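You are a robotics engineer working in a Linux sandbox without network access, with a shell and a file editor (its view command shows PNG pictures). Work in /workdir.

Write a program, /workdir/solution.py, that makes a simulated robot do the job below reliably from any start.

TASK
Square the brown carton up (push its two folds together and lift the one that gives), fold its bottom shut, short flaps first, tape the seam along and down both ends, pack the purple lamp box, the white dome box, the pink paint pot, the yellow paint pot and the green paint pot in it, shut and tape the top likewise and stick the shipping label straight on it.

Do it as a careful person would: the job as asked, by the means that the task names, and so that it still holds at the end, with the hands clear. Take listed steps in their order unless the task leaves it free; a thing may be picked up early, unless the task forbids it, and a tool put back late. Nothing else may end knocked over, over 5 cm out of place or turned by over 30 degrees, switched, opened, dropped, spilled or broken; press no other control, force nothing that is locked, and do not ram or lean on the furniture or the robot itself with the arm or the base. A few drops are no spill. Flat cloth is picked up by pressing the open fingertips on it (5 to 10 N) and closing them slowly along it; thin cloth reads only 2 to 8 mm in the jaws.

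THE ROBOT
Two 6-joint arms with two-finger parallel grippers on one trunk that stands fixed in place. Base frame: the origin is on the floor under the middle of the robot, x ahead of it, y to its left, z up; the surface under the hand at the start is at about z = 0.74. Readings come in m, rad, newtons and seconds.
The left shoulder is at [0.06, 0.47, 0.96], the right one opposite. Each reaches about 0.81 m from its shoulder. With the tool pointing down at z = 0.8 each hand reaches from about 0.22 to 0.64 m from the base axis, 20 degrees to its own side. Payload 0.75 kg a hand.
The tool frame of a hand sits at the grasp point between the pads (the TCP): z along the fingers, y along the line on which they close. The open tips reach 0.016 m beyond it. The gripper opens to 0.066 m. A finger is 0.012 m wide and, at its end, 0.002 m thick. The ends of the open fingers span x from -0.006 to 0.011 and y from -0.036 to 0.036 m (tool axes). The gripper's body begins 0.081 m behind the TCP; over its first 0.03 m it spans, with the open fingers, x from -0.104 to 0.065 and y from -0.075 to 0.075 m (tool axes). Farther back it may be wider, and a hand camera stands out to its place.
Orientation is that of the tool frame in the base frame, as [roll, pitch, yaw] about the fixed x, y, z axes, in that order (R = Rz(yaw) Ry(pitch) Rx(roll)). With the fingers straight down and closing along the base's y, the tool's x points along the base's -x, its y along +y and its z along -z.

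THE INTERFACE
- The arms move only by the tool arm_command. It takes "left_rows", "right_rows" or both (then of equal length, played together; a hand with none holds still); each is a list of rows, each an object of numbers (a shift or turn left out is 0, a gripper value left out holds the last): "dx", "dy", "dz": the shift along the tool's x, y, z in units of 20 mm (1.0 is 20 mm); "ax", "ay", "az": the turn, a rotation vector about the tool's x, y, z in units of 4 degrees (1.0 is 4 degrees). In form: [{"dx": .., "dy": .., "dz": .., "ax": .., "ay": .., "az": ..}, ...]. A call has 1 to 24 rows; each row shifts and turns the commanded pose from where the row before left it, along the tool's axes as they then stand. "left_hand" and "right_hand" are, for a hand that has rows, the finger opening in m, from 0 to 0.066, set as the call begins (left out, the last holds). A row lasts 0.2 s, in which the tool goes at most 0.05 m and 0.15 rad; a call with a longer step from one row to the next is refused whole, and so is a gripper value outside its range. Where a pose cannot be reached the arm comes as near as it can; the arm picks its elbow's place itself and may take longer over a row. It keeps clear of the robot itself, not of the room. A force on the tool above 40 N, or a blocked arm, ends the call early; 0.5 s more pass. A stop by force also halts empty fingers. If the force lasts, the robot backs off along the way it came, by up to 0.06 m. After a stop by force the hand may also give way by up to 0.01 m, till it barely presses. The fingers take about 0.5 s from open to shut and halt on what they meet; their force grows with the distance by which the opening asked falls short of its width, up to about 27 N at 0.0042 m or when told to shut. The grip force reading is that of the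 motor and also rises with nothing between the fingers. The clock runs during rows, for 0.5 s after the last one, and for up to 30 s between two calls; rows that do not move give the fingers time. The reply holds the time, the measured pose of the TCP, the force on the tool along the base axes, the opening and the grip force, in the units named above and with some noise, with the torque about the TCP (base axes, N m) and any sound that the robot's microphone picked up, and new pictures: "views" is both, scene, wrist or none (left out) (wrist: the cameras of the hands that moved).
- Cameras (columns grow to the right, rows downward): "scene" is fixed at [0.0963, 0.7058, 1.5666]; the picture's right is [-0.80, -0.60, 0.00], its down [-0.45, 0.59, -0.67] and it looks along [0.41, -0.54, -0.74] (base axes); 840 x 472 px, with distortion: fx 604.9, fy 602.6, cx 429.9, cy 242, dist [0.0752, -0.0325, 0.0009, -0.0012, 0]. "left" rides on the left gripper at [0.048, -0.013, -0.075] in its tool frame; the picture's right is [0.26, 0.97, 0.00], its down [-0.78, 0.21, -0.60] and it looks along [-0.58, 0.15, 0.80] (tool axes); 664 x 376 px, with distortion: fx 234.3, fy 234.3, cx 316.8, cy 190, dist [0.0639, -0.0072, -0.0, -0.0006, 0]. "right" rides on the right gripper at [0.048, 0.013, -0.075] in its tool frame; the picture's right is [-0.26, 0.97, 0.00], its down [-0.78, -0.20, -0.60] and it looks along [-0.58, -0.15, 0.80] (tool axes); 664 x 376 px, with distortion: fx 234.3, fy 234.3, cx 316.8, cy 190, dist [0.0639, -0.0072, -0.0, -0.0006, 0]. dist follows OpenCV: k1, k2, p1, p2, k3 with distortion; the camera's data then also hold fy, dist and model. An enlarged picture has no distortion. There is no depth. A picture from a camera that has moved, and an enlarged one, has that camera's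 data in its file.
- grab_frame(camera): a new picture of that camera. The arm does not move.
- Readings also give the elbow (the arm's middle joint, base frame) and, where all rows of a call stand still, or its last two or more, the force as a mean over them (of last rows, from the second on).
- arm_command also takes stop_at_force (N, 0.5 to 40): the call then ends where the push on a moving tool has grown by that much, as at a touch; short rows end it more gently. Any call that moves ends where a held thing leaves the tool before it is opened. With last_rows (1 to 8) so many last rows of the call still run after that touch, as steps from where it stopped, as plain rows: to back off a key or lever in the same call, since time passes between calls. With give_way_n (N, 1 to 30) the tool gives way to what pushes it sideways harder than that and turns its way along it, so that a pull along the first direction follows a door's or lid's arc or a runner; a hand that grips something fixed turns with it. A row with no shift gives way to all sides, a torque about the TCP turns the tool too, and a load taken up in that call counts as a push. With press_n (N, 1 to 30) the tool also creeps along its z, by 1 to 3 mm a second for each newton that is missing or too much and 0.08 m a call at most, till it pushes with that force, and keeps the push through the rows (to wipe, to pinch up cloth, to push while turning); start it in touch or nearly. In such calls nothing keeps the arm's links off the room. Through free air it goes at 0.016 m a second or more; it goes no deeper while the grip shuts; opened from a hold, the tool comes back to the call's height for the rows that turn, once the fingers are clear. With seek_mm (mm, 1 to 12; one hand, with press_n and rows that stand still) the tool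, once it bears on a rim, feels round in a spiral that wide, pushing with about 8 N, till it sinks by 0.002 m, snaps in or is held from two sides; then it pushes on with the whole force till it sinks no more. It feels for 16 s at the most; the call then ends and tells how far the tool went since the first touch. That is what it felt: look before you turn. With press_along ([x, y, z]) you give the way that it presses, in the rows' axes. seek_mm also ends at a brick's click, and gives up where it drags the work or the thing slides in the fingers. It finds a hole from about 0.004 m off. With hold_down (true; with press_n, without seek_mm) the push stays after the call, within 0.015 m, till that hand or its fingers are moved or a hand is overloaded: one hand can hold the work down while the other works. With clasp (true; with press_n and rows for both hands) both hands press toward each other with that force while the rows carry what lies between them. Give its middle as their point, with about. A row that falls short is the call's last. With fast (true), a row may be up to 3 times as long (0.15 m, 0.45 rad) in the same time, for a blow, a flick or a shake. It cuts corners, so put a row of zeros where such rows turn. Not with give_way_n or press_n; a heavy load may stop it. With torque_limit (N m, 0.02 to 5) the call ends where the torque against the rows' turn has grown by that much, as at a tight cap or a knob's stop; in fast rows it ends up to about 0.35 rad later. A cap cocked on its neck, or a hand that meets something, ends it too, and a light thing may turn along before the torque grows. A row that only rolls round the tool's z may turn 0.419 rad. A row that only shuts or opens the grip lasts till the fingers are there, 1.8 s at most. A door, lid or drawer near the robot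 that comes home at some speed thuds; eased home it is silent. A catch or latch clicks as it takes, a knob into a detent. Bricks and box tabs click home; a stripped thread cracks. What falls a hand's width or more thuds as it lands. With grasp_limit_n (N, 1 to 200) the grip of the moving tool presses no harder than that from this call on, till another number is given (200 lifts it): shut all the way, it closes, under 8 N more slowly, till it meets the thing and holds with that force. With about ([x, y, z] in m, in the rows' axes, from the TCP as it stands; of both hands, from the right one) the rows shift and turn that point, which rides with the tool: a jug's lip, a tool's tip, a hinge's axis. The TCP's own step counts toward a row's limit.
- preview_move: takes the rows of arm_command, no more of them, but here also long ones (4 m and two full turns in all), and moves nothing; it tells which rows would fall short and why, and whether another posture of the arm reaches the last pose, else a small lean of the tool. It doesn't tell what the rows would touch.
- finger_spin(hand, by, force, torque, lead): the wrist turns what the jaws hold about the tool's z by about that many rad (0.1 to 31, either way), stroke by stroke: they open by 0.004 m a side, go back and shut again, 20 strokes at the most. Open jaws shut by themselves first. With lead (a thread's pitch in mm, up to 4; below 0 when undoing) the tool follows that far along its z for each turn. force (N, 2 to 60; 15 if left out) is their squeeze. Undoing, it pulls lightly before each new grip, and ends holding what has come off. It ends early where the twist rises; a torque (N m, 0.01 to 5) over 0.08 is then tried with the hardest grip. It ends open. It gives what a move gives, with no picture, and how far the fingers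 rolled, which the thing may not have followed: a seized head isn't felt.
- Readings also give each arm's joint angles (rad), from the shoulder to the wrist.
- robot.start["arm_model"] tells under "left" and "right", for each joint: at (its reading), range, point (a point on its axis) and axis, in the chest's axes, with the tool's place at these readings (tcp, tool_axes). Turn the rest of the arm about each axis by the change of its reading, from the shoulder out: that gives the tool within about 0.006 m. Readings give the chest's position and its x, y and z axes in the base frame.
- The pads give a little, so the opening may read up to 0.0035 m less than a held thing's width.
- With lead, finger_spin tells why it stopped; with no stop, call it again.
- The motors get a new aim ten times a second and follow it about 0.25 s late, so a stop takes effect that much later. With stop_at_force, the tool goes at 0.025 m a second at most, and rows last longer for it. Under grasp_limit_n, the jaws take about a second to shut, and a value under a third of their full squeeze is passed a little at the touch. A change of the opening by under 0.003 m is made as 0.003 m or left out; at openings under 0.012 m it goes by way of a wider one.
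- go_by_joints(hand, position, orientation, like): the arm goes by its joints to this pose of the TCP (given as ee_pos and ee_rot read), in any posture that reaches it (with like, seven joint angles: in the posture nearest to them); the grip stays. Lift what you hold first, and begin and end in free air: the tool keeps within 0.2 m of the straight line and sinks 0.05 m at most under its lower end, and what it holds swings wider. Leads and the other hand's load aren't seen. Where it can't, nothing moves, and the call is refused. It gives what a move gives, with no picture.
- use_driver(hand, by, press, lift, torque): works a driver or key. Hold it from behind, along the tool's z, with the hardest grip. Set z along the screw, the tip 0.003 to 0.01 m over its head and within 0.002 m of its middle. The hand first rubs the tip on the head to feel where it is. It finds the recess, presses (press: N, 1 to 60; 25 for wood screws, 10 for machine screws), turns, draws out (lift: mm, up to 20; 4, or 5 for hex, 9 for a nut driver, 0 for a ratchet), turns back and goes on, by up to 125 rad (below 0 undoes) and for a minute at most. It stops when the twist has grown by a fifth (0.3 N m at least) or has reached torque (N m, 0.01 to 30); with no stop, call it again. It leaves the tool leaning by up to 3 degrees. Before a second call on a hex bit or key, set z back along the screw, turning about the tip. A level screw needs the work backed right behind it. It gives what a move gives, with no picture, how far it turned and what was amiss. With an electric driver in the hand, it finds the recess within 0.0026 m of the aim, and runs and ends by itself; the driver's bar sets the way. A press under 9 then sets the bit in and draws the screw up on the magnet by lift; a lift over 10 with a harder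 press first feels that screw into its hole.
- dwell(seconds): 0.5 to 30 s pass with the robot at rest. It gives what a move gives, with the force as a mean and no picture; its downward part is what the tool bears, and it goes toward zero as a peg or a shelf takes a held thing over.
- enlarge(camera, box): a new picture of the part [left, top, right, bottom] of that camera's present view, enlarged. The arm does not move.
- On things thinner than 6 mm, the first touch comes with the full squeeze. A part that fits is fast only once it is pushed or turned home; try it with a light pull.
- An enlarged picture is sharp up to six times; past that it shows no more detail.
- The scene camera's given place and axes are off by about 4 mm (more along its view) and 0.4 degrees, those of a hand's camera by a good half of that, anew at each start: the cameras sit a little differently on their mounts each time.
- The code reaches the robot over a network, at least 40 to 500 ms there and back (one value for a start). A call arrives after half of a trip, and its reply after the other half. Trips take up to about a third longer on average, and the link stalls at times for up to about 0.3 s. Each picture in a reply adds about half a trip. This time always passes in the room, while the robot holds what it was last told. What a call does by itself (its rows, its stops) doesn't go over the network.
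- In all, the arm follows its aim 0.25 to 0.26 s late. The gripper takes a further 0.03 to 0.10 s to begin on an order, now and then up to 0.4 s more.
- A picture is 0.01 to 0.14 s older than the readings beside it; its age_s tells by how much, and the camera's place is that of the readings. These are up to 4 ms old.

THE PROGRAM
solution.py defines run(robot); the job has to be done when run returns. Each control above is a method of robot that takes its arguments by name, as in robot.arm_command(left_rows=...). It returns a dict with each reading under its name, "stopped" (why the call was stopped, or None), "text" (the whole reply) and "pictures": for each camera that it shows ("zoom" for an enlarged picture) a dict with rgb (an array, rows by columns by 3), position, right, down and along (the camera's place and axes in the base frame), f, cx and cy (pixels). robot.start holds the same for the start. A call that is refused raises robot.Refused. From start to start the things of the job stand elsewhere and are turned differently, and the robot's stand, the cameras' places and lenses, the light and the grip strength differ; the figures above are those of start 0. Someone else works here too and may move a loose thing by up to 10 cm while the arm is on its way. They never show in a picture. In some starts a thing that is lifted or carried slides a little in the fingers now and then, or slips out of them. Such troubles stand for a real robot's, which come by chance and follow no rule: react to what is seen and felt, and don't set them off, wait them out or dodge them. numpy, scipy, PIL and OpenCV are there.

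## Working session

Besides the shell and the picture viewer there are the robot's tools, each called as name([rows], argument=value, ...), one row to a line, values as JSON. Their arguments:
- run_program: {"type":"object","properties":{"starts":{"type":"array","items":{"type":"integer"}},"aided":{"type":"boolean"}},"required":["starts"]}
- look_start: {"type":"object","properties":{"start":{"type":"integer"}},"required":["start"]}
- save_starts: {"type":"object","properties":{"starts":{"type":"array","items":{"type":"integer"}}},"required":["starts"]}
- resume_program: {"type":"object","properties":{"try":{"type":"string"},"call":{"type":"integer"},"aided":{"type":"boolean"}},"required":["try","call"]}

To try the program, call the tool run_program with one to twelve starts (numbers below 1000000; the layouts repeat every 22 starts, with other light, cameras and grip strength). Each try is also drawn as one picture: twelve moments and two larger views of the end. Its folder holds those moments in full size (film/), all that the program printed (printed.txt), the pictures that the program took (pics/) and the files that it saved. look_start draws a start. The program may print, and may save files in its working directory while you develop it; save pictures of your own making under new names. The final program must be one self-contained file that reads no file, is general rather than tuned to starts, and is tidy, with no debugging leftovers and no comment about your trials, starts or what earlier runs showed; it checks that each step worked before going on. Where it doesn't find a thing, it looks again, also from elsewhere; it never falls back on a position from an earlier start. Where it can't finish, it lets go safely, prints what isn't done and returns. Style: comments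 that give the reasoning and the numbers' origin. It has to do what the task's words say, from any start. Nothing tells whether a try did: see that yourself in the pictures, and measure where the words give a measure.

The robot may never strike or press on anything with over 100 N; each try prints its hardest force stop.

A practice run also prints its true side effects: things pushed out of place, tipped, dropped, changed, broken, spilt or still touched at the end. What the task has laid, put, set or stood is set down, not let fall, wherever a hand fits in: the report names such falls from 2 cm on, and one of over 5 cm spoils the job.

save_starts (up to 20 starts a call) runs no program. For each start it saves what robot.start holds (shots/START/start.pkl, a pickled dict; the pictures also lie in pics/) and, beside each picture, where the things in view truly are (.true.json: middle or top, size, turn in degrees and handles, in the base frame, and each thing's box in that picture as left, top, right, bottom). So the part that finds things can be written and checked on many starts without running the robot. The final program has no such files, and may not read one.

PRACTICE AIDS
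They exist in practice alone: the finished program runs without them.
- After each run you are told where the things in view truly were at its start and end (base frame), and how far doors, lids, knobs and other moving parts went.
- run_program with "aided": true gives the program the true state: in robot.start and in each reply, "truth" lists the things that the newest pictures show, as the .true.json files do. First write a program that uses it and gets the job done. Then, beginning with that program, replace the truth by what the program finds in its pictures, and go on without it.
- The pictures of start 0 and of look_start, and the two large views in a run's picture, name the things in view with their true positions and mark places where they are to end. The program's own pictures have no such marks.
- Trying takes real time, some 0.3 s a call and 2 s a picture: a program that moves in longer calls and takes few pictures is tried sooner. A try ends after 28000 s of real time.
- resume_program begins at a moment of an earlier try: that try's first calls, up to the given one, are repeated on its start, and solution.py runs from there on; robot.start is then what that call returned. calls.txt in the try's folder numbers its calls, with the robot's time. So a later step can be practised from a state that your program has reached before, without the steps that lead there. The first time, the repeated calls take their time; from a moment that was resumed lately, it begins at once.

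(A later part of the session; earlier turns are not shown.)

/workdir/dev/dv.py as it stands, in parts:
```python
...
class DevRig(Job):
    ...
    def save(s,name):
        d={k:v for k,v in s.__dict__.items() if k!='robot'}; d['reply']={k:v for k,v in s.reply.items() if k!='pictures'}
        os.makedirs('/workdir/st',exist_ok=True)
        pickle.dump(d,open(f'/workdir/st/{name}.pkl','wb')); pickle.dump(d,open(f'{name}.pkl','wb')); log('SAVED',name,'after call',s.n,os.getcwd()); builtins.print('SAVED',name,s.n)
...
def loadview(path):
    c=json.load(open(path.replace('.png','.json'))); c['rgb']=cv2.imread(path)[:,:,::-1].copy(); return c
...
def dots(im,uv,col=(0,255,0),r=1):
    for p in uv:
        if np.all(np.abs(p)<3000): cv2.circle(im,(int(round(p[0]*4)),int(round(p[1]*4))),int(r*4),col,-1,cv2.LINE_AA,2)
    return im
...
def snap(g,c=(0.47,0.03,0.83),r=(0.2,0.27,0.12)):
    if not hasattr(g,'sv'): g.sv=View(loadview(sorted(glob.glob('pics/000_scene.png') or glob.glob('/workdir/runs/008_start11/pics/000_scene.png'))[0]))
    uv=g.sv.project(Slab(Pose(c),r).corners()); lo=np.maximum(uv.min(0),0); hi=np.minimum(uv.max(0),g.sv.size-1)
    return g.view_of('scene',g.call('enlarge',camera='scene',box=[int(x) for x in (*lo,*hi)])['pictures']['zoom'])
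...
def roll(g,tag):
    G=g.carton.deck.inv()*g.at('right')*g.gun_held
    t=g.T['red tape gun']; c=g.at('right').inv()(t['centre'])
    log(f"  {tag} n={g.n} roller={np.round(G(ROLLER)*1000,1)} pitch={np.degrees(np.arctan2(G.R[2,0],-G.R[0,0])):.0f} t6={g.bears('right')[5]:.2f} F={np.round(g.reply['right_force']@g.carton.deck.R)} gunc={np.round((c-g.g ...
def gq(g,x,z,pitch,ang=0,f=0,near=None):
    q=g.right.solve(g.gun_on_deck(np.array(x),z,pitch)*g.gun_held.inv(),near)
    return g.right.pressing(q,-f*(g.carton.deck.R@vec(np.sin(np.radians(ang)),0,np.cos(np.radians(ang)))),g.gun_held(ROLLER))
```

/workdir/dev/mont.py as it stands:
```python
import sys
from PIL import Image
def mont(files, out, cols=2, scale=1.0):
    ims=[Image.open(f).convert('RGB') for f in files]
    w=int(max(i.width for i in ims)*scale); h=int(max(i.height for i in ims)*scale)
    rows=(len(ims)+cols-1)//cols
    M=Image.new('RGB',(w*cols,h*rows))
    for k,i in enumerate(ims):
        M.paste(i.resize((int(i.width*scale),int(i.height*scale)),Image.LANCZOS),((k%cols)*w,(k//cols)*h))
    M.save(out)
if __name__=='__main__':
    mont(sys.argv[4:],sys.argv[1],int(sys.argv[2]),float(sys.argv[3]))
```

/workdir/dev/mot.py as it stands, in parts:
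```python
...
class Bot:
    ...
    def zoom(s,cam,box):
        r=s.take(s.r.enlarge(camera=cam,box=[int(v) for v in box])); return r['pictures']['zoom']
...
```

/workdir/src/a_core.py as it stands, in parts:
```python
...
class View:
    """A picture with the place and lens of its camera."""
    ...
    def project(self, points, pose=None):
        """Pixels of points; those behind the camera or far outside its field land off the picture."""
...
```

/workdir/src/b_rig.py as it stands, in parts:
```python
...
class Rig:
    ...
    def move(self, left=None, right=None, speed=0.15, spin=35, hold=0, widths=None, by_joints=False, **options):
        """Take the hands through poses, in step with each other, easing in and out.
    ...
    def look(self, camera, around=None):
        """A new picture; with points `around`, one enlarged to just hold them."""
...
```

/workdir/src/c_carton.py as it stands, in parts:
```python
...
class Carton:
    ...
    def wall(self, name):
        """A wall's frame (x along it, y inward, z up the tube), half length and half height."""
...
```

```bash
cd /workdir; cat src/g_job.py dev/dv.py; echo -------; cat solution.py; cat dev/dry.py dev/last.sh
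```

```text
# ------------------------------------------------------------ the work cell

STATION = (0.39, -0.03, np.radians(132))

GUN = [block((-153, -22), (-29, -6), (-22, 18)), block((-17, 91), (-28, 46), (-29, 29)),
       block((0, 74), (-45, 63), (-29, 29)), block((-40, 95), (-47, 20), (-29, -25)),
       block((80, 122), (-56, 20), (-29, 27)), block((116, 152), (-66, -27), (-29, 27))]
ROLLER, ROLLER_RADIUS = vec(0.140, -0.054, 0), 0.012
SIZES = {"lamp": (105, 36, 32), "dome": (52, 52, 40), "pink": (46, 46, 40), "yellow": (46, 46, 40),
         "green": (46, 46, 40), "feeder": (120, 118, 75), "label": (76, 114, 2)}
PARTS = {name: [Slab(Pose(), np.array(size) / 2000)] for name, size in SIZES.items()}
PARTS["gun"] = GUN


def placed(pose, slabs):
    return [Slab(pose * slab.pose, slab.half, slab.name) for slab in slabs]


def leanings(most=60, step=10, spin=15):
    """Tool axes that lean up to `most` degrees any way from straight down, at any roll."""
    a, b, roll = grid(np.arange(-most, most + 1, step), np.arange(-most, most + 1, step), np.arange(0, 360, spin))
    near = np.hypot(a, b) <= most
    return from_rotvec(np.radians(np.c_[a, b, 0 * a][near])) @ turn(Z, roll[near]) @ DOWN


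def tip_at(point, R):
    return Pose(point - R @ TIP, R)


def touching(point, push, R, opening=0.0):
    """The tool's pose when the foremost corner of its fingertips just touches a face."""
    corner = 0.0055 * np.abs(R[..., 0] @ push) + (opening / 2 + 0.002) * np.abs(R[..., 1] @ push)
    return tip_at(point - corner[..., None] * push, R)


class Cell(Rig):
    """The robot with what it knows of the things round it."""

    def __init__(self, robot):
        super().__init__(robot)
        self.blank()

    def blank(self):
        self.things = {}
        self.carton = None
        self.room = list(ROOM)

    def obstacles(self, hand, without=(), other_arm=True):
        slabs = self.room + [slab for name, pose in self.things.items() if name not in without
                             for slab in placed(pose, PARTS[name])]
        if self.carton and "carton" not in without:
            slabs = slabs + [slab for slab in self.carton.slabs() if slab.name not in without]
        if other_arm:
            other = self.left if hand == "right" else self.right
            shape = Shape.arm(other.hand, other.q, max(other.width, 0.02), other.load)
            slabs = slabs + [Slab(Pose(p, R), half) for p, R, half in zip(shape.p[0], shape.R[0], shape.half)]
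        return slabs

    def gaps(self, hand, slabs, opening, load=None, tips=0):
        """A function that tells how near an arm comes to these boxes, or to itself, at postures."""
        fixed, load = Shape.of(slabs), self.arms[hand].load if load is None else load

        def least(q):
            shape = Shape.arm(hand, q, opening, load, tips)
            return np.minimum(shape.gaps(fixed, 0.04), self_gaps(shape))
        return least

    def go(self, hand, q, opening=None, speed=0.2, spin=38, without=()):
        """Take an arm to a posture by a clear way."""
        arm = self.arms[hand]
        widest = max(self.opening(hand), opening or 0)
        way = route(arm, q, self.gaps(hand, self.obstacles(hand, without), widest))
        self.move(**{hand: way}, speed=speed, spin=spin, widths={hand: opening})

    def park(self, hand, opening=None):
        side = -SENSE[hand]
        self.go(hand, postures(hand, Pose((0.36, side * 0.42, 1.06), DOWN))[0], opening)

    def settle(self, hand):
        """Take out what the joints still lack of their aim."""
        arm = self.arms[hand]
        for _ in range(3):
            if self.at(hand).gap(arm.aim)[0] < 0.0015:
                break
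            arm.trim = np.clip(arm.trim + 0.9 * (arm.q - self.joints(hand)), -0.03, 0.03)
            self.play({hand: [arm.q] * 2})

    def bears(self, hand):
        """The torque from outside on each joint, told by how far it is held off its aim."""
        return (self.joints(hand) - self.arms[hand].q) / GIVE


class Job(Cell):

    def turning_way(self, goal, haste, count=13):
        """Poses of the carton's middle as it is turned over its long axis and swung to the goal."""
        a, b = self.carton.middle, goal.middle
        swing = np.degrees(np.arctan2(np.cross(a.R[:, 0], b.R[:, 0])[2], a.R[:, 0] @ b.R[:, 0]))
        pitch = np.degrees(rotvec(a.R.T @ turn(Z, -swing) @ b.R)[0])
        corners = a.inv()(np.concatenate([slab.corners() for slab in self.carton.slabs()]))
        way = []
        for t in np.linspace(0, 1, count):
            R = turn(Z, swing * t ** haste) @ a.R @ turn(X, pitch * t)
            # A hanging tube shears shut if its long axis dips by a few degrees; the other way it stays square.
            R = turn(np.cross(R[:, 0], Z), 8 * np.sin(np.pi * t)) @ R
            p = a.p + (b.p - a.p) * t
            way.append(Pose((p[0], p[1], TABLE + 0.02 - (corners @ R[2]).min()), R))
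        return [a] + way + [b]

    def plan_turn(self, flap, grips, price, goal, opening, pushed=()):
        """The left hand's track, by the best of these grips on a flap, that turns the carton to the goal."""
        carton, back = self.carton, Pose(-Z * 0.055)
        held = carton.middle.inv() * carton.flap(*flap)[0] * grips
        room = self.obstacles("left", ["carton"])
        on_way = self.gaps("left", room, opening)
        before, after = (self.gaps("left", room + [s for s in c.slabs() if s.name not in (flap, *pushed)], opening)
                         for c in (carton, goal))
        found = []
        for haste in (1, 0.5, 2):
            way = self.turning_way(goal, haste)
            sweep = Shape.of(*[placed(pose * carton.middle.inv(), carton.slabs()) for pose in way])
            gap = sweep.gaps(Shape.of(room[1:])).min()
            steps = [way[0] * held * back] + [pose * held for pose in way] + [goal.middle * held * back]
            gaps = [before] * 2 + [on_way] * (len(steps) - 4) + [after] * 2
            try:
                found.append(best_track(self.left, stack(steps), lambda q, k: crowding(gaps[k](q)), price + crowding(gap)))
            except Trouble:
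                pass
        if not found:
            raise Trouble("there is no room to turn the carton")
        i, track, cost = min(found, key=lambda f: f[2])
        log("turn", cost, grips[i].p, grips[i].R[:, 2], np.round(track[::2], 2))
        return track

    def turn_carton(self, track, goal, opening):
        arm, poses = self.left, [forward("left", q) for q in track]
        self.grip("left", 0.0)
        self.note("pinched")
        arm.weight = (1.5, poses[1].inv()(self.carton.middle.p))
        self.move(left=poses[2:-2], speed=0.1, spin=25)
        self.note("turned")
        arm.weight = (0.0, TIP)
        self.move(left=poses[-2].shifted(-0.001 * Z), speed=0.04)
        self.note("down")
        self.grip("left", opening)
        self.move(left=poses[-1], speed=0.1)
        self.carton = goal

    def stand_up(self, wall, end):
        """Pinch the upper flap of the lying tube and stand the tube up at the station, that end up."""
        goal = upright_carton(*STATION, end)
        along, slant, roll = grid([-0.03, -0.015, 0, 0.015, 0.03], np.arange(-60, 61, 10), [0, 180])
        grips = tip_at(np.outer(along, X) + Z * (FLAP - 0.028), turn(Y, slant) @ DOWN @ turn(Z, roll))
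        track = self.plan_turn((wall, end), grips, 20 * np.abs(along) + (slant / 60) ** 2, goal, 0.04)
        self.go("left", track[0], 0.04)
        self.move(left=forward("left", track[1]), speed=0.08)
        self.turn_carton(track, goal, 0.04)

    def flap_track(self, hand, wall, opposite, angles, radius):
        """Joint angles with which the shut fingers push a flap in through these angles."""
        end, stages = self.carton.end_up, []
        inward = self.carton.wall(wall)[0].R[:, 1]
        other_half = Slab(Pose(self.carton.deck.p + inward * 0.49 + Z * 0.2, axes_zy(Z, inward)), (0.5, 0.5, 0.5))
        room = self.obstacles(hand, ["carton"], other_arm=False) + [other_half]
        for angle, off in [(angles[0], 0.03)] + [(angle, 0) for angle in angles]:
            carton = self.carton.folded({(wall, end): angle, (opposite, end): angle})
            frame, _ = carton.flap(wall, end)
            push, R = frame.R[:, 1], carton.deck.R @ leanings()
            R = R[R[..., 2] @ push > 0.35]
            own = [slab for slab in carton.slabs() if slab.name in ((wall, end), (wall, 0))]
            to_own = self.gaps(hand, own, 0, tips=2)
            to_rest = self.gaps(hand, room + [slab for slab in carton.slabs() if slab.name not in ((wall, end), (wall, 0))], 0)
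            stages.append((touching(frame((0, -BOARD / 2 - off, radius + off / 2)), push, R), 0.5 * (1 - R[..., 2] @ push),
                           lambda q, a=to_own, b=to_rest: crowding(a(q), -0.0025, 0.003) / 4 + crowding(b(q), 0.003)))
        return best_chain(self.arms[hand], stages)[0]

    def push_flaps(self, walls, angles, radius, rest, seconds):
        """Fold two facing flaps in together, so that their pushes cancel, and let their creases set."""
        tracks = {"left": self.flap_track("left", *walls, angles, radius),
                  "right": self.flap_track("right", *walls[::-1], angles, radius)}
        for hand in HANDS:
            self.go(hand, tracks[hand][0], 0.0)
        poses = {hand: [forward(hand, q) for q in track] for hand, track in tracks.items()}
        self.move(poses["left"][1:], poses["right"][1:], speed=0.06, spin=25)
        self.note("pushed")
        self.call("dwell", seconds=seconds)
        back = [i + 1 for i, angle in enumerate(angles) if angle > rest - 30][::-1][1:]
        self.move(*([poses[hand][i] for i in back] + [poses[hand][back[-1]].shifted(Z * 0.04)] for hand in HANDS), speed=0.06, spin=25)
        self.carton = self.carton.folded({(wall, self.carton.end_up): rest for wall in walls})

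    def fold_flaps(self):
        self.push_flaps(("left", "right"), (-5, 20, 45, 70, 90, 110, 125, 140, 152), 0.05, 90, 15)
        self.note("short")
        self.see_carton()
        for hand in HANDS:
            self.park(hand)
        far = "back" if self.carton.end_up < 0 else "front"
        self.push_flaps((far, "front" if far == "back" else "back"), (-5, 20, 45, 70, 97), 0.06, 53, 15)
        self.note("long")
        self.see_carton()

    def hold_down(self, places, along, force, clear_of=None, height=0.075):
        """Press the left hand's open fingertips, set in the direction `along`, on the best of these places of the deck."""
        deck, arm = self.carton.deck, self.left
        place, lean, roll = grid(np.arange(len(places)), np.arange(-50, 51, 10), [0, 180])
        R = deck.R @ turn(along, lean) @ axes_zy(-Z, along) @ turn(Z, roll)
        poses = touching(deck(np.array(places)[place]), -Z, R, OPEN)
        shut = self.carton.folded({(wall, self.carton.end_up): 90 for wall in WALLS})
        to_carton = self.gaps("left", shut.slabs(), OPEN, tips=3)
        to_rest = self.gaps("left", self.obstacles("left", ["carton"], other_arm=False) + (clear_of or []), OPEN)
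        _, (above, on), cost = best_track(arm, stack([poses.shifted(Z * height), poses]),
                                          lambda q, k: crowding(to_rest(q)) + crowding(to_carton(q), 0, 0.004), np.abs(lean) / 50)
        log("hold", cost, places[place[_]], lean[_], roll[_], on)
        self.go("left", above, OPEN)
        self.move(left=forward("left", on), speed=0.05)
        self.move(left=arm.pressing(on, -Z * force), speed=0.03, hold=1)
        self.carton = shut

    def gun_on_deck(self, x, z, pitch):
        """The gun's pose with its roller's axis at x, z of the deck and its nose `pitch` degrees up."""
        R = turn(Y, pitch) @ np.c_[-X, Z, Y]
        return self.carton.deck * Pose(np.stack(np.broadcast_arrays(x, 0 * x, z), -1) - R @ ROLLER, R)

    def tape_line(self, tail=0.05, step=0.008):
        """The roller's way up one end, along the seam and down the other: x, z, its push's angle and the gun's pitch."""
        corner, radius = vec(0.117, -0.007), 0.007 + ROLLER_RADIUS
        half = [(x, corner[1] + radius, 0) for x in np.arange(step, corner[0], step * 2)]
        half += [(*(corner + radius * vec(np.sin(a), np.cos(a))), np.degrees(a)) for a in np.linspace(0, np.pi / 2, 6)]
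        half += [(corner[0] + radius, z, 90) for z in np.linspace(corner[1], -tail, 6)[1:]]
        x, z, angle = np.r_[np.array(half)[::-1] * [-1, 1, -1], half].T
        length = np.sign(x) * (np.minimum(np.abs(x), corner[0]) + np.radians(np.abs(angle)) * radius + np.maximum(corner[1] - z, 0))
        return x, z, angle, np.interp(length, (-0.19, -0.147, -0.117, 0, 0.117, 0.147, 0.19), (-122, -118, -100, -78, -54, -34, -28))

    def take_gun(self):
        arm, gun = self.right, self.things["gun"]
        held = tip_at(vec(-0.034, -0.017, -0.019), turn(Y, -12) @ DOWN @ turn(Z, 180))
        skew = np.arange(-18, 19, 3)
        grips = gun * (Pose(vec(-0.034, -0.017, 0), turn(Z, skew)) * Pose(vec(0.034, 0.017, 0)) * held)
        gaps = self.gaps("right", self.obstacles("right", ["gun"])[1:], 0.05)
        i, (above, on, _), cost = best_track(arm, stack([grips * Pose(-Z * 0.08), grips, grips.shifted(Z * 0.06)]),
                                             lambda q, k: crowding(gaps(q)), (skew / 12) ** 2, near=arm.q - [0, 0, 0, 0, 0, 2])
        log("gun", skew[i], cost, on)
        self.go("right", above, 0.05)
        self.move(right=grips[i], speed=0.08)
        self.grip("right", 0.0)
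        self.gun_home, self.gun_held = self.things.pop("gun"), held.inv()
        arm.load, arm.weight = placed(self.gun_held, GUN), (4.3, self.gun_held((0.015, -0.003, -0.002)))
        self.move(right=grips[i].shifted(Z * 0.06), speed=0.05)
# development helpers: loads the source parts into one namespace
import glob, os, pickle, builtins, time, json
for _f in sorted(glob.glob('/workdir/src/*.py')): exec(compile(open(_f).read(),_f,'exec'))
np.set_printoptions(precision=4,suppress=True,linewidth=200)
def log(*a):
    with open('log.txt','a') as f: builtins.print(*a,file=f)
SHORT={'brown carton':'C'}
class DevRig(Job):
    T={}
    def __init__(s,robot,state=None):
        s.T={}; s.n=0; s.track=[]
        for t in robot.start.get('truth') or []: s.T[t['name']]=t
        if state:
            st=pickle.load(open(state,'rb')); s.blank(); s.__dict__.update(st); s.robot=robot
            for a in s.arms.values():
                for k,v in Arm(a.hand).__dict__.items(): a.__dict__.setdefault(k,v)
        else: Job.__init__(s,robot)
    def call(s,name,**a):
        r=Rig.call(s,name,**a); s.n+=1
        for t in r.get('truth') or []: t['n']=s.n; s.T[t['name']]=t
        if 'left_ee_pos' in r:
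            with open('rec.pkl','ab') as f: pickle.dump([(h,nearest_posture(h,s.arms[h].sent,s.read_joints(h)),s.read_joints(h),s.arms[h].q-s.arms[h].offset,s.arms[h].drive,s.arms[h].weight,r[h+'_force'],r[h+'_wrist_torque'],s.n) for h in HANDS if s.arms[h].sent is not None],f)
            extra=[l for l in r['text'].split('\n') if not l.startswith(('left_','right_','clock','chest','left joints','right joints'))]
            if extra or r['stopped']: log('   call',s.n,r['stopped'],extra)
        return r
    def save(s,name):
        d={k:v for k,v in s.__dict__.items() if k!='robot'}; d['reply']={k:v for k,v in s.reply.items() if k!='pictures'}
        os.makedirs('/workdir/st',exist_ok=True)
        pickle.dump(d,open(f'/workdir/st/{name}.pkl','wb')); pickle.dump(d,open(f'{name}.pkl','wb')); log('SAVED',name,'after call',s.n,os.getcwd()); builtins.print('SAVED',name,s.n)
    def rep(s,tag='',hands=HANDS):
        o=f"[{tag}] n={s.n} t={s.reply['clock']}"
        for h in hands:
            p=s.at(h); a=s.arms[h].aim
            o+=f"\n   {h[0]} p={np.round(p.p,3)} e={np.round((p.p-a.p)*1000).astype(int)} a={np.round(np.degrees(rotvec(p.R@a.R.T)),1)} F={np.round(s.reply[h+'_force']).astype(int)} w={s.reply[h+'_width']} eq={np.round(np.degrees(s.joints(h)-s.arms[h].q),1)} q={np.round(s.joints(h),2)}"
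        log(o)
    def car(s,tag=''):
        o=f'   CARTON {tag} n={s.n}:'
        t=s.T.get('brown carton')
        if t: o+=f"{'' if t.get('n')==s.n else ' (old)'} c={t['centre']} yaw={t['yaw']} tilt={t['tilt']}"
        for n,t in sorted(s.T.items(),key=lambda kv:kv[0].split()[-2:][::-1]+[kv[0]]):
            if 'now' in t and t.get('n')==s.n:
                w=n.split()[2:]; o+=f" {w[0][0].upper()}{w[1][0]}={t['now']:.0f}"
        log(o)
    def true_carton(s):
        t=s.T['brown carton']; P={k[13:]:v for k,v in s.T.items() if k.startswith('brown carton ') and 'pivot' in v}
        fresh={k:v for k,v in P.items() if v.get('n')==t.get('n')}
        x=rot_z(np.radians(t['yaw']+180))[:,0]
        z=[-np.array(v['axis']) if False else np.array(v['axis']) for k,v in fresh.items() if k.endswith('wall')]
        return t,fresh
def loadview(path):
    c=json.load(open(path.replace('.png','.json'))); c['rgb']=cv2.imread(path)[:,:,::-1].copy(); return c
def show(ims,cols=2,scale=1.0,out='/workdir/v/m1.png'):
    h=max(i.shape[0] for i in ims); w=max(i.shape[1] for i in ims); rows=(len(ims)+cols-1)//cols
    M=np.zeros((h*rows,w*cols,3),np.uint8)
    for k,i in enumerate(ims): M[k//cols*h:k//cols*h+i.shape[0],k%cols*w:k%cols*w+i.shape[1]]=i
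    cv2.imwrite(out,cv2.resize(M,None,fx=scale,fy=scale,interpolation=cv2.INTER_AREA)[:,:,::-1])
def dots(im,uv,col=(0,255,0),r=1):
    for p in uv:
        if np.all(np.abs(p)<3000): cv2.circle(im,(int(round(p[0]*4)),int(round(p[1]*4))),int(r*4),col,-1,cv2.LINE_AA,2)
    return im
def tipped(p,R,tip=(0.004,0,0.016)): return Pose(np.array(p,float)-R@np.array(tip,float),R)
def snap(g,c=(0.47,0.03,0.83),r=(0.2,0.27,0.12)):
    if not hasattr(g,'sv'): g.sv=View(loadview(sorted(glob.glob('pics/000_scene.png') or glob.glob('/workdir/runs/008_start11/pics/000_scene.png'))[0]))
    uv=g.sv.project(Slab(Pose(c),r).corners()); lo=np.maximum(uv.min(0),0); hi=np.minimum(uv.max(0),g.sv.size-1)
    return g.view_of('scene',g.call('enlarge',camera='scene',box=[int(x) for x in (*lo,*hi)])['pictures']['zoom'])
def gunlog(g,tag=''):
    t=g.T['red tape gun']; p=g.at('right').inv()
    c=p(t['centre']); h=p(t['handles'][0])
    log(f"   GUN {tag} n={g.n}/{t['n']} c={t['centre']} yaw={t['yaw']} tilt={t['tilt']} in tool: c={np.round(c*1000)} h={np.round(h*1000)} w={g.opening('right')} ff={g.reply['right_finger_force']} F={np.round(g.reply['right_force'],1)} T={g.reply['right_wrist_torque']}",[k for k in t if k not in('name','centre','size','yaw','tilt','foot_top_z','handles','n')])
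TIPC=vec(0.0045,0,0.016)
def touch(point,R,push,opening=0.0,depth=0.0):
    "tool pose whose tip's foremost corner touches the plane through point (push = direction into it)"
    push=unit(push); back=0.0055*abs(R[:,0]@push)+(opening/2+0.002)*abs(R[:,1]@push)
    return Pose(np.array(point,float)+push*(depth-back)-R@TIPC,R)
def tcarton(g):
    "centre frame of the tube from the truth: x along long wall, z toward top flaps"
    T={k[13:]:v for k,v in g.T.items() if k.startswith('brown carton ') and v.get('n')==g.n and 'pivot' in v}
    return T
def parts(g):
    for k,v in sorted(tcarton(g).items()): log('      ',k,v['centre'],v['axis'],v['now'])
def reach(hand,*poses):
    for P in poses: builtins.print(hand,np.round(P.p,3),np.round(P.R[:,2],2),[np.round(q,2) for q in postures(hand,P)])
def swing(hand,a,b,point,n=12,arc=0.0):
    "wrist joints go straight from a to b while the tool-fixed point goes straight"
    pa,pb=forward(hand,a)(point),forward(hand,b)(point); out=[]; q=a.copy()
    for t in np.arange(1,n+1)/n:
        q=np.r_[q[:3],(a+(b-a)*t)[3:]]; goal=pa+(pb-pa)*t+Z*arc*np.sin(np.pi*t)
        for _ in range(8):
            P,ax,pt=chain(hand,q); p=P(point); J=np.cross(ax[:3],p-pt[:3]).T
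            q[:3]+=np.clip(np.linalg.solve(J,goal-p),-0.2,0.2)
        out.append(q.copy())
    return out

def settle(g,hand,n=2):
    arm=g.arms[hand]
    for _ in range(n):
        arm.trim=arm.trim+(arm.q-g.joints(hand))*0.9; g.play({hand:[arm.q]*2})
def drawshape(im,view,shape,k=0,col=(0,255,0)):
    E=[(a,b) for a in range(8) for b in range(a) if bin(a^b).count('1')==1]
    for p,R,h in zip(shape.p[k],shape.R[k],shape.half):
        c=Slab(Pose(p,R),h).corners()
        for a,b in E:
            uv=view.project(np.linspace(c[a],c[b],6))
            if np.abs(uv).max()<999: cv2.polylines(im,[np.round(uv*4).astype(np.int32)],False,col,1,cv2.LINE_AA,2)
    return im
NAMES={'lamp':'purple lamp box','dome':'white dome box','pink':'pink paint pot','yellow':'yellow paint pot','green':'green paint pot','feeder':'label feeder','label':'shipping label'}
def things_from_truth(g):
    for k,n in list(NAMES.items())+[('gun',n) for n in g.T if 'tape gun' in n]:
        if n in g.T: t=g.T[n]; g.things[k]=Pose(t['centre'],turn(Z,t['yaw']))
def carton_from_truth(g):
    "fits the carton's frame to the true places of its parts; flaps that are not listed keep their angle"
    n=max(v.get('n',0) for k,v in g.T.items() if k.startswith('brown carton'))
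    P={k[13:]:v for k,v in g.T.items() if k.startswith('brown carton ') and 'pivot' in v and v.get('n',0)==n}
    C=Carton(Pose(),g.carton.opened,g.carton.flaps)
    for k,v in P.items():
        w=k.split()
        if w[1]=='wall': C.opened=v['now'] if w[0]!='back' else 180-v['now']
        else: C.flaps[w[0],1 if w[1]=='top' else -1]=v['now']
    S={s.name:s for s in C.slabs()}; a=[]; b=[]
    for k,v in P.items():
        w=k.split(); e={'wall':0,'top':1,'bottom':-1}[w[1]]
        a.append(S[w[0],e].pose.p); b.append(v['centre'])
        if e: a.append(C.flap(w[0],e)[0].p); b.append(v['pivot'])
    if g.T['brown carton'].get('n',0)==n: a.append(S['front',0].pose.p); b.append(g.T['brown carton']['centre'])
    a,b=np.array(a),np.array(b); R=Rotation.align_vectors(b-b.mean(0),a-a.mean(0))[0].as_matrix()
    C.pose=Pose(b.mean(0)-R@a.mean(0),R); return C
def _see(g,*a,**k):
    g.carton=carton_from_truth(g); things_from_truth(g); m=g.carton.middle
    log('   truth carton',np.round(m.p,4),'x',np.round(m.R[:,0],3),'z',np.round(m.R[:,2],3),g.carton.opened)
DevRig.see_carton=_see
def _note(g,tag): g.rep(tag); g.car()
DevRig.note=_note
def roll(g,tag):
    G=g.carton.deck.inv()*g.at('right')*g.gun_held
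    t=g.T['red tape gun']; c=g.at('right').inv()(t['centre'])
    log(f"  {tag} n={g.n} roller={np.round(G(ROLLER)*1000,1)} pitch={np.degrees(np.arctan2(G.R[2,0],-G.R[0,0])):.0f} t6={g.bears('right')[5]:.2f} F={np.round(g.reply['right_force']@g.carton.deck.R)} gunc={np.round((c-g.gun_held.p)*1000)} w={g.opening('right')} C={g.T['brown carton']['centre']} {g.T['brown carton']['yaw']}")
def gq(g,x,z,pitch,ang=0,f=0,near=None):
    q=g.right.solve(g.gun_on_deck(np.array(x),z,pitch)*g.gun_held.inv(),near)
    return g.right.pressing(q,-f*(g.carton.deck.R@vec(np.sin(np.radians(ang)),0,np.cos(np.radians(ang)))),g.gun_held(ROLLER))
-------
import sys; sys.path.insert(0,'/workdir/dev')
from dv import *
def run(robot):
    g=DevRig(robot,'/workdir/runs/052_start11/pre.pkl'); arm=g.right; arm.trim*=0.5
    g.move(left=g.left.pressing(g.left.q,-Z*7),speed=0.03)
    ph=-152
    g.move(right=gq(g,-0.155,-0.06,ph),speed=0.05,spin=15); roll(g,'pre')
    g.move(right=gq(g,-0.136,-0.06,ph),speed=0.03); roll(g,'touch')
    for z,f in ((-0.06,5),(-0.05,5),(-0.05,8),(-0.04,8),(-0.04,12),(-0.02,12)):
        g.move(right=gq(g,-0.136,z,ph,-90,f),speed=0.03,hold=1); roll(g,(z,f))
    snap(g,(0.47,-0.11,0.90),(0.08,0.08,0.08)); g.note(''); g.save('wall')
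# runs solution.py's moves with no robot, to catch unreachable poses
import sys,os; sys.path.insert(0,'/workdir/dev'); sys.path.insert(0,'/workdir'); os.makedirs('/tmp/dry',exist_ok=True); os.chdir('/tmp/dry')
import dv
from dv import *
class R: start={'pictures':{}}
def call(s,name,**a):
    for k in ('left_rows','right_rows'):
        for r in a.get(k,[]):
            assert np.linalg.norm([r.get('dx',0),r.get('dy',0),r.get('dz',0)])*0.02<0.05 and np.linalg.norm([r.get('ax',0),r.get('ay',0),r.get('az',0)])*4<8.59,('row too long',s.n,r)
    s.n+=1; s.reply['stopped']=None; return s.reply
DevRig.see_carton=lambda *a,**k:None; DevRig.call=call; DevRig.save=lambda s,n:print('save',n,{h:np.round(s.arms[h].q,2) for h in HANDS}); DevRig.look=lambda *a,**k:None
dv.snap=lambda *a,**k:None; dv.gunlog=lambda *a,**k:None
import solution; solution.run(R()); print('dry ok')
#!/bin/bash
# usage: last.sh [cols] [scale]  : shows the log and a montage of the newest run
cd /workdir; R=$(ls -d runs/* | tail -1); echo $R $(date +%T); cat $R/log.txt | cut -c1-${W:-170}
F=$(ls $R/pics/*.png 2>/dev/null | grep -v /000_); rm -f v/m1.png; [ -n "$F" ] && python3 dev/mont.py v/m1.png ${1:-3} ${2:-0.6} $F
```

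```bash
cd /workdir; cat > solution.py <<'E'
import sys; sys.path.insert(0,'/workdir/dev')
from dv import *
def run(robot):
    g=DevRig(robot,'/workdir/runs/053_start11/wall.pkl'); arm=g.right
    s,c=lambda a:np.sin(np.radians(a)),lambda a:np.cos(np.radians(a))
    for x,z,p,ang,f in ((-0.136,-0.007,-145,-90,12),(-0.117-0.019*s(60),-0.007+0.019*c(60),-138,-90,10),(-0.117-0.019*s(30),-0.007+0.019*c(30),-130,-70,8),(-0.117,0.012,-122,-35,7),(-0.105,0.012,-114,0,10),(-0.08,0.012,-104,0,10)):
        g.move(right=gq(g,x,z,p,ang,f),speed=0.03,spin=15,hold=1); roll(g,(round(x,3),round(z,3),p,f))
    g.move(right=[gq(g,x,0.012,p,0,10) for x,p in ((-0.05,-98),(-0.02,-92),(0.01,-90))],speed=0.04,spin=15,hold=1); roll(g,'mid')
    snap(g,(0.44,-0.08,0.90),(0.09,0.09,0.06)); g.look('left'); g.look('right'); g.note(''); g.save('mid')
E
python3 dev/dry.py
```

```text
save mid {'left': array([ 1.02,  0.49,  1.32, -0.03,  1.2 ,  0.21]), 'right': array([ 0.95,  0.08,  1.82, -2.02,  0.21,  2.04])}
dry ok
```

resume_program(try="053_start11", call=104, aided=true)

```text
start 11: the program ran to its end; ended at 355 s after 11 calls; force stops 0; side effects: parcel back bottom is still touched; parcel front bottom is still touched; parcel gun is still touched; picture: runs/054_start11/film.png
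truly, at the start (base frame, m): brown carton middle [0.48, 0.085, 0.742], turned -90.0 degrees; purple lamp box middle [0.445, -0.481, 0.756], turned 147.0 degrees; brown carton inside top [0.435, 0.085, 0.828], turned -90.0 degrees; white dome box middle [0.313, -0.424, 0.76], turned 169.0 degrees; pink paint pot middle [0.404, 0.252, 0.76], turned 4.0 degrees; yellow paint pot middle [0.43, 0.347, 0.76], turned -136.0 degrees; green paint pot middle [0.457, 0.494, 0.76], turned -67.0 degrees; shipping label middle [0.555, 0.34, 0.815], turned -90.0 degrees; brown carton back bottom flap middle [0.386, -0.085, 0.752], turned to 0.0 degrees (shut 90.0, open 0.0); brown carton left bottom flap middle [0.39, 0.12, 0.749], turned to 0.0 degrees (shut 90.0, open 0.0); label feeder middle [0.581, 0.34, 0.777], turned -90.0 degrees; brown carton right bottom flap middle [0.39, -0.12, 0.745], turned to -0.0 degrees (shut 90.0, open 0.0); brown carton left wall middle [0.48, 0.12, 0.749], turned to 2.0 degrees (shut 90.0, open 0.0); brown carton front bottom flap middle [0.386, 0.085, 0.742], turned to 0.0 degrees (shut 90.0, open 0.0); brown carton back wall middle [0.48, -0.085, 0.752], turned to 178.0 degrees (shut 90.0, open 0.0); brown carton right wall middle [0.48, -0.12, 0.745], turned to 2.0 degrees (shut 90.0, open 0.0)
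truly, at the end (base frame, m): brown carton middle [0.323, -0.08, 0.876], turned -48.0 degrees; purple lamp box middle [0.445, -0.481, 0.756], turned 147.0 degrees; brown carton inside top [0.388, -0.022, 0.921], turned -48.0 degrees; white dome box middle [0.313, -0.424, 0.76], turned 169.0 degrees; pink paint pot middle [0.404, 0.252, 0.76], turned 4.0 degrees; brown carton left bottom flap middle [0.336, 0.034, 0.923], turned to 90.3 degrees (shut 90.0, open 0.0); red tape gun middle [0.434, -0.065, 1.091], turned -49.0 degrees; brown carton left wall middle [0.308, 0.067, 0.876], turned to 88.3 degrees (shut 90.0, open 0.0); brown carton front bottom flap middle [0.355, -0.051, 0.927], turned to 90.3 degrees (shut 90.0, open 0.0); brown carton back bottom flap middle [0.423, 0.003, 0.927], turned to 90.3 degrees (shut 90.0, open 0.0); brown carton back wall middle [0.456, 0.032, 0.876], turned to 91.7 degrees (shut 90.0, open 0.0); brown carton left top flap middle [0.308, 0.067, 0.786], turned to -0.0 degrees (shut 90.0, open 0.0); brown carton right bottom flap middle [0.442, -0.082, 0.923], turned to 90.3 degrees (shut 90.0, open 0.0); brown carton front top flap middle [0.324, -0.079, 0.783], turned to 1.4 degrees (shut 90.0, open 0.0); brown carton right wall middle [0.47, -0.115, 0.876], turned to 88.3 degrees (shut 90.0, open 0.0); brown carton right top flap middle [0.47, -0.115, 0.786], turned to -0.0 degrees (shut 90.0, open 0.0)
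truly, parts that move: brown carton back bottom flap turns from 90 (shut) to 0 (open) degrees: 0 at the start, 0 to 90.3 on the way, 90.3 at the end; brown carton left bottom flap turns from 90 (shut) to 0 (open) degrees: 0 at the start, 0 to 90.3 on the way, 90.3 at the end; brown carton right bottom flap turns from 90 (shut) to 0 (open) degrees: -0 at the start, -0 to 90.3 on the way, 90.3 at the end; brown carton left wall turns from 90 (shut) to 0 (open) degrees: 2 at the start, 2 to 88.3 on the way, 88.3 at the end; brown carton front bottom flap turns from 90 (shut) to 0 (open) degrees: 0 at the start, 0 to 90.3 on the way, 90.3 at the end; brown carton back wall turns from 90 (shut) to 0 (open) degrees: 178 at the start, 91.7 to 178 on the way, 91.7 at the end; brown carton right wall turns from 90 (shut) to 0 (open) degrees: 2 at the start, 2 to 88.3 on the way, 88.3 at the end; brown carton left top flap turns from 90 (shut) to 0 (open) degrees: -0 at the start, -0 to -0 on the way, -0 at the end
SAVED mid 115
```

```bash
cd /workdir; W=200 dev/last.sh 2 0.8 | sed 's/ q=.*//' | grep -v '^ \['
```

```text
runs/054_start11 08:38:36
  (-0.136, -0.007, -145, 12) n=105 roller=[-129.    -2.2   -5.2] pitch=-147 t6=-0.59 F=[-13.  -6.  -7.] gunc=[-0. -2.  2.] w=0.0227 C=[0.326, -0.079, 0.878] -47.0
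   call 106 None ['heard: rip']
  (np.float64(-0.133), np.float64(0.003), -138, 10) n=106 roller=[-126.5   -2.5    4.2] pitch=-140 t6=-0.49 F=[-10.  -7.  -7.] gunc=[-0. -1.  3.] w=0.0227 C=[0.326, -0.079, 0.878] -47.0
  (np.float64(-0.126), np.float64(0.009), -130, 8) n=107 roller=[-122.7   -1.     3.7] pitch=-130 t6=-0.58 F=[-8. -5. -6.] gunc=[-1. -2.  2.] w=0.0227 C=[0.326, -0.079, 0.878] -47.0
  (-0.117, 0.012, -122, 7) n=108 roller=[-121.     0.5   -3.2] pitch=-120 t6=-0.35 F=[-6. -7. -5.] gunc=[-1. -2.  2.] w=0.0227 C=[0.326, -0.079, 0.878] -47.0
  (-0.105, 0.012, -114, 10) n=109 roller=[-122.5    2.   -14.9] pitch=-109 t6=-0.37 F=[-4. -6. -6.] gunc=[-1.  0.  2.] w=0.0227 C=[0.326, -0.079, 0.878] -47.0
   call 110 None ['heard: rip']
  (-0.08, 0.012, -104, 10) n=110 roller=[-115.2    3.4  -14.5] pitch=-97 t6=-0.96 F=[-8. -6. -5.] gunc=[-2. -2.  1.] w=0.0227 C=[0.326, -0.079, 0.878] -47.0
   call 112 None ['heard: rip, rip']
  mid n=112 roller=[-0.8 -3.8 10.8] pitch=-87 t6=0.14 F=[-2.  4.  5.] gunc=[ -7. -12.  -3.] w=0.0269 C=[0.323, -0.08, 0.876] -48.0
[] n=115 t=353.5
   l p=[0.332 0.036 0.945] e=[-2 -3 19] a=[-1.8 -1.3 -0.3] F=[-1  2 19] w=0.0655 eq=[ 0.4 -2.  -0.2 -0.2  0.   0.2]
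   r p=[ 0.417 -0.039  1.124] e=[ 2 -1 16] a=[ 0.6 -2.4  0. ] F=[-1 -4  5] w=0.0269 eq=[-0.2 -0.7 -0.8 -2.2  0.4  0.6]
   CARTON  n=115: c=[0.323, -0.08, 0.876] yaw=-48.0 tilt=90 Bb=90 Fb=90 Lb=90 Rb=90 Lt=-0 Bw=92 Lw=88
SAVED mid after call 115 /workdir/runs/054_start11
```

View /workdir/v/m1.png

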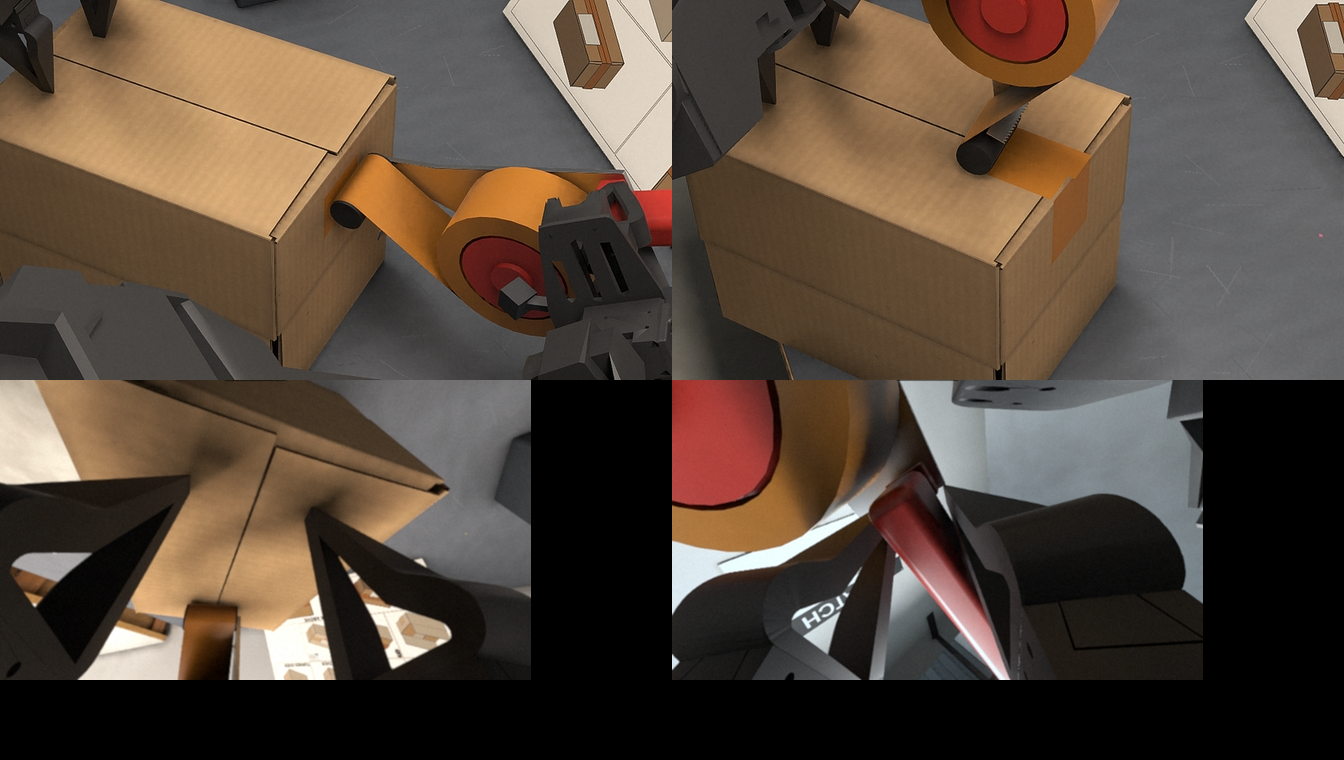

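```bash
cd /workdir; cat runs/053_start11/log.txt | cut -c1-190 | sed 's/ q=.*//'; ls runs/054_start11/pics; cat > /tmp/a.py <<'E'
import sys; sys.path.insert(0,'/workdir/dev')
from dv import *
g=pickle.load(open('/workdir/runs/054_start11/mid.pkl','rb'))
f=sorted(glob.glob('/workdir/runs/054_start11/pics/*zoom.png'))[-1]
v=View(loadview(f)); v.pose=v.given*g['scene_fix']; D=g['carton'].deck
im=cv2.resize(v.rgb,None,fx=2,fy=2,interpolation=cv2.INTER_CUBIC)
for z in np.arange(0,-0.101,-0.01): dots(im,2*v.project(D(np.array([[-0.124,y,z] for y in (-0.024,0.024)]))),(0,255,0),1.5)
for x in np.arange(-0.12,0,0.01): dots(im,2*v.project(D(np.array([[x,y,0] for y in (-0.024,0.024)]))),(0,0,255),1.5)
cv2.imwrite('/workdir/v/m1.png',im[:,300:1200,::-1])
E
python3 /tmp/a.py
```

```text
  pre n=96 roller=[-154.8   -0.9  -63.5] pitch=-152 t6=-0.14 F=[ 4.  5. -2.] gunc=[1. 3. 5.] w=0.0217 C=[0.328, -0.081, 0.877] -47.0
  touch n=97 roller=[-139.2   -2.4  -63. ] pitch=-152 t6=-0.17 F=[-6. -4. -8.] gunc=[2. 2. 4.] w=0.0217 C=[0.328, -0.081, 0.877] -47.0
  (-0.06, 5) n=98 roller=[-138.8   -2.   -62.9] pitch=-152 t6=-0.39 F=[-8. -4. -6.] gunc=[2. 2. 4.] w=0.0217 C=[0.328, -0.081, 0.877] -47.0
  (-0.05, 5) n=99 roller=[-137.3   -1.   -54.7] pitch=-152 t6=-0.39 F=[-7. -4. -9.] gunc=[1. 0. 3.] w=0.0217 C=[0.327, -0.081, 0.877] -47.0
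  (-0.05, 8) n=100 roller=[-137.2   -1.2  -52.9] pitch=-152 t6=-0.48 F=[-9. -2. -7.] gunc=[2. 0. 4.] w=0.0217 C=[0.327, -0.08, 0.877] -47.0
  (-0.04, 8) n=101 roller=[-136.5   -2.3  -44.8] pitch=-152 t6=-0.58 F=[-9. -3. -9.] gunc=[2. 0. 4.] w=0.022 C=[0.327, -0.08, 0.877] -47.0
  (-0.04, 12) n=102 roller=[-134.7   -2.3  -43.1] pitch=-152 t6=-0.61 F=[-13.  -3.  -8.] gunc=[1. 1. 2.] w=0.022 C=[0.326, -0.08, 0.877] -47.0
   call 103 None ['heard: rip']
  (-0.02, 12) n=103 roller=[-132.8   -1.9  -22.2] pitch=-153 t6=-0.53 F=[-9.  0. -8.] gunc=[ 1. -1.  3.] w=0.0224 C=[0.326, -0.08, 0.877] -47.0
[] n=104 t=328.6
   l p=[0.332 0.036 0.945] e=[-2 -3 19] a=[-1.6 -1.2 -0.2] F=[-3  2 23] w=0.0655 eq=[ 0.4 -1.8 -0.5 -0.2  0.3  0.2]
   r p=[ 0.611 -0.246  0.959] e=[ 10 -16  -3] a=[-1.4 -1.7 -2. ] F=[ 6 -7 -8] w=0.0224 eq=[-1.6  0.6 -0.6  0.4  0.5 -2.4]
   CARTON  n=104: c=[0.326, -0.08, 0.878] yaw=-47.0 tilt=90 Bb=90 Fb=90 Lb=90 Rb=90 Ft=1 Bw=92 Lw=88 Rw=88
SAVED wall after call 104 /workdir/runs/053_start11
146_zoom.json
146_zoom.png
156_zoom.json
156_zoom.png
157_left.json
157_left.png
158_right.json
158_right.png
```

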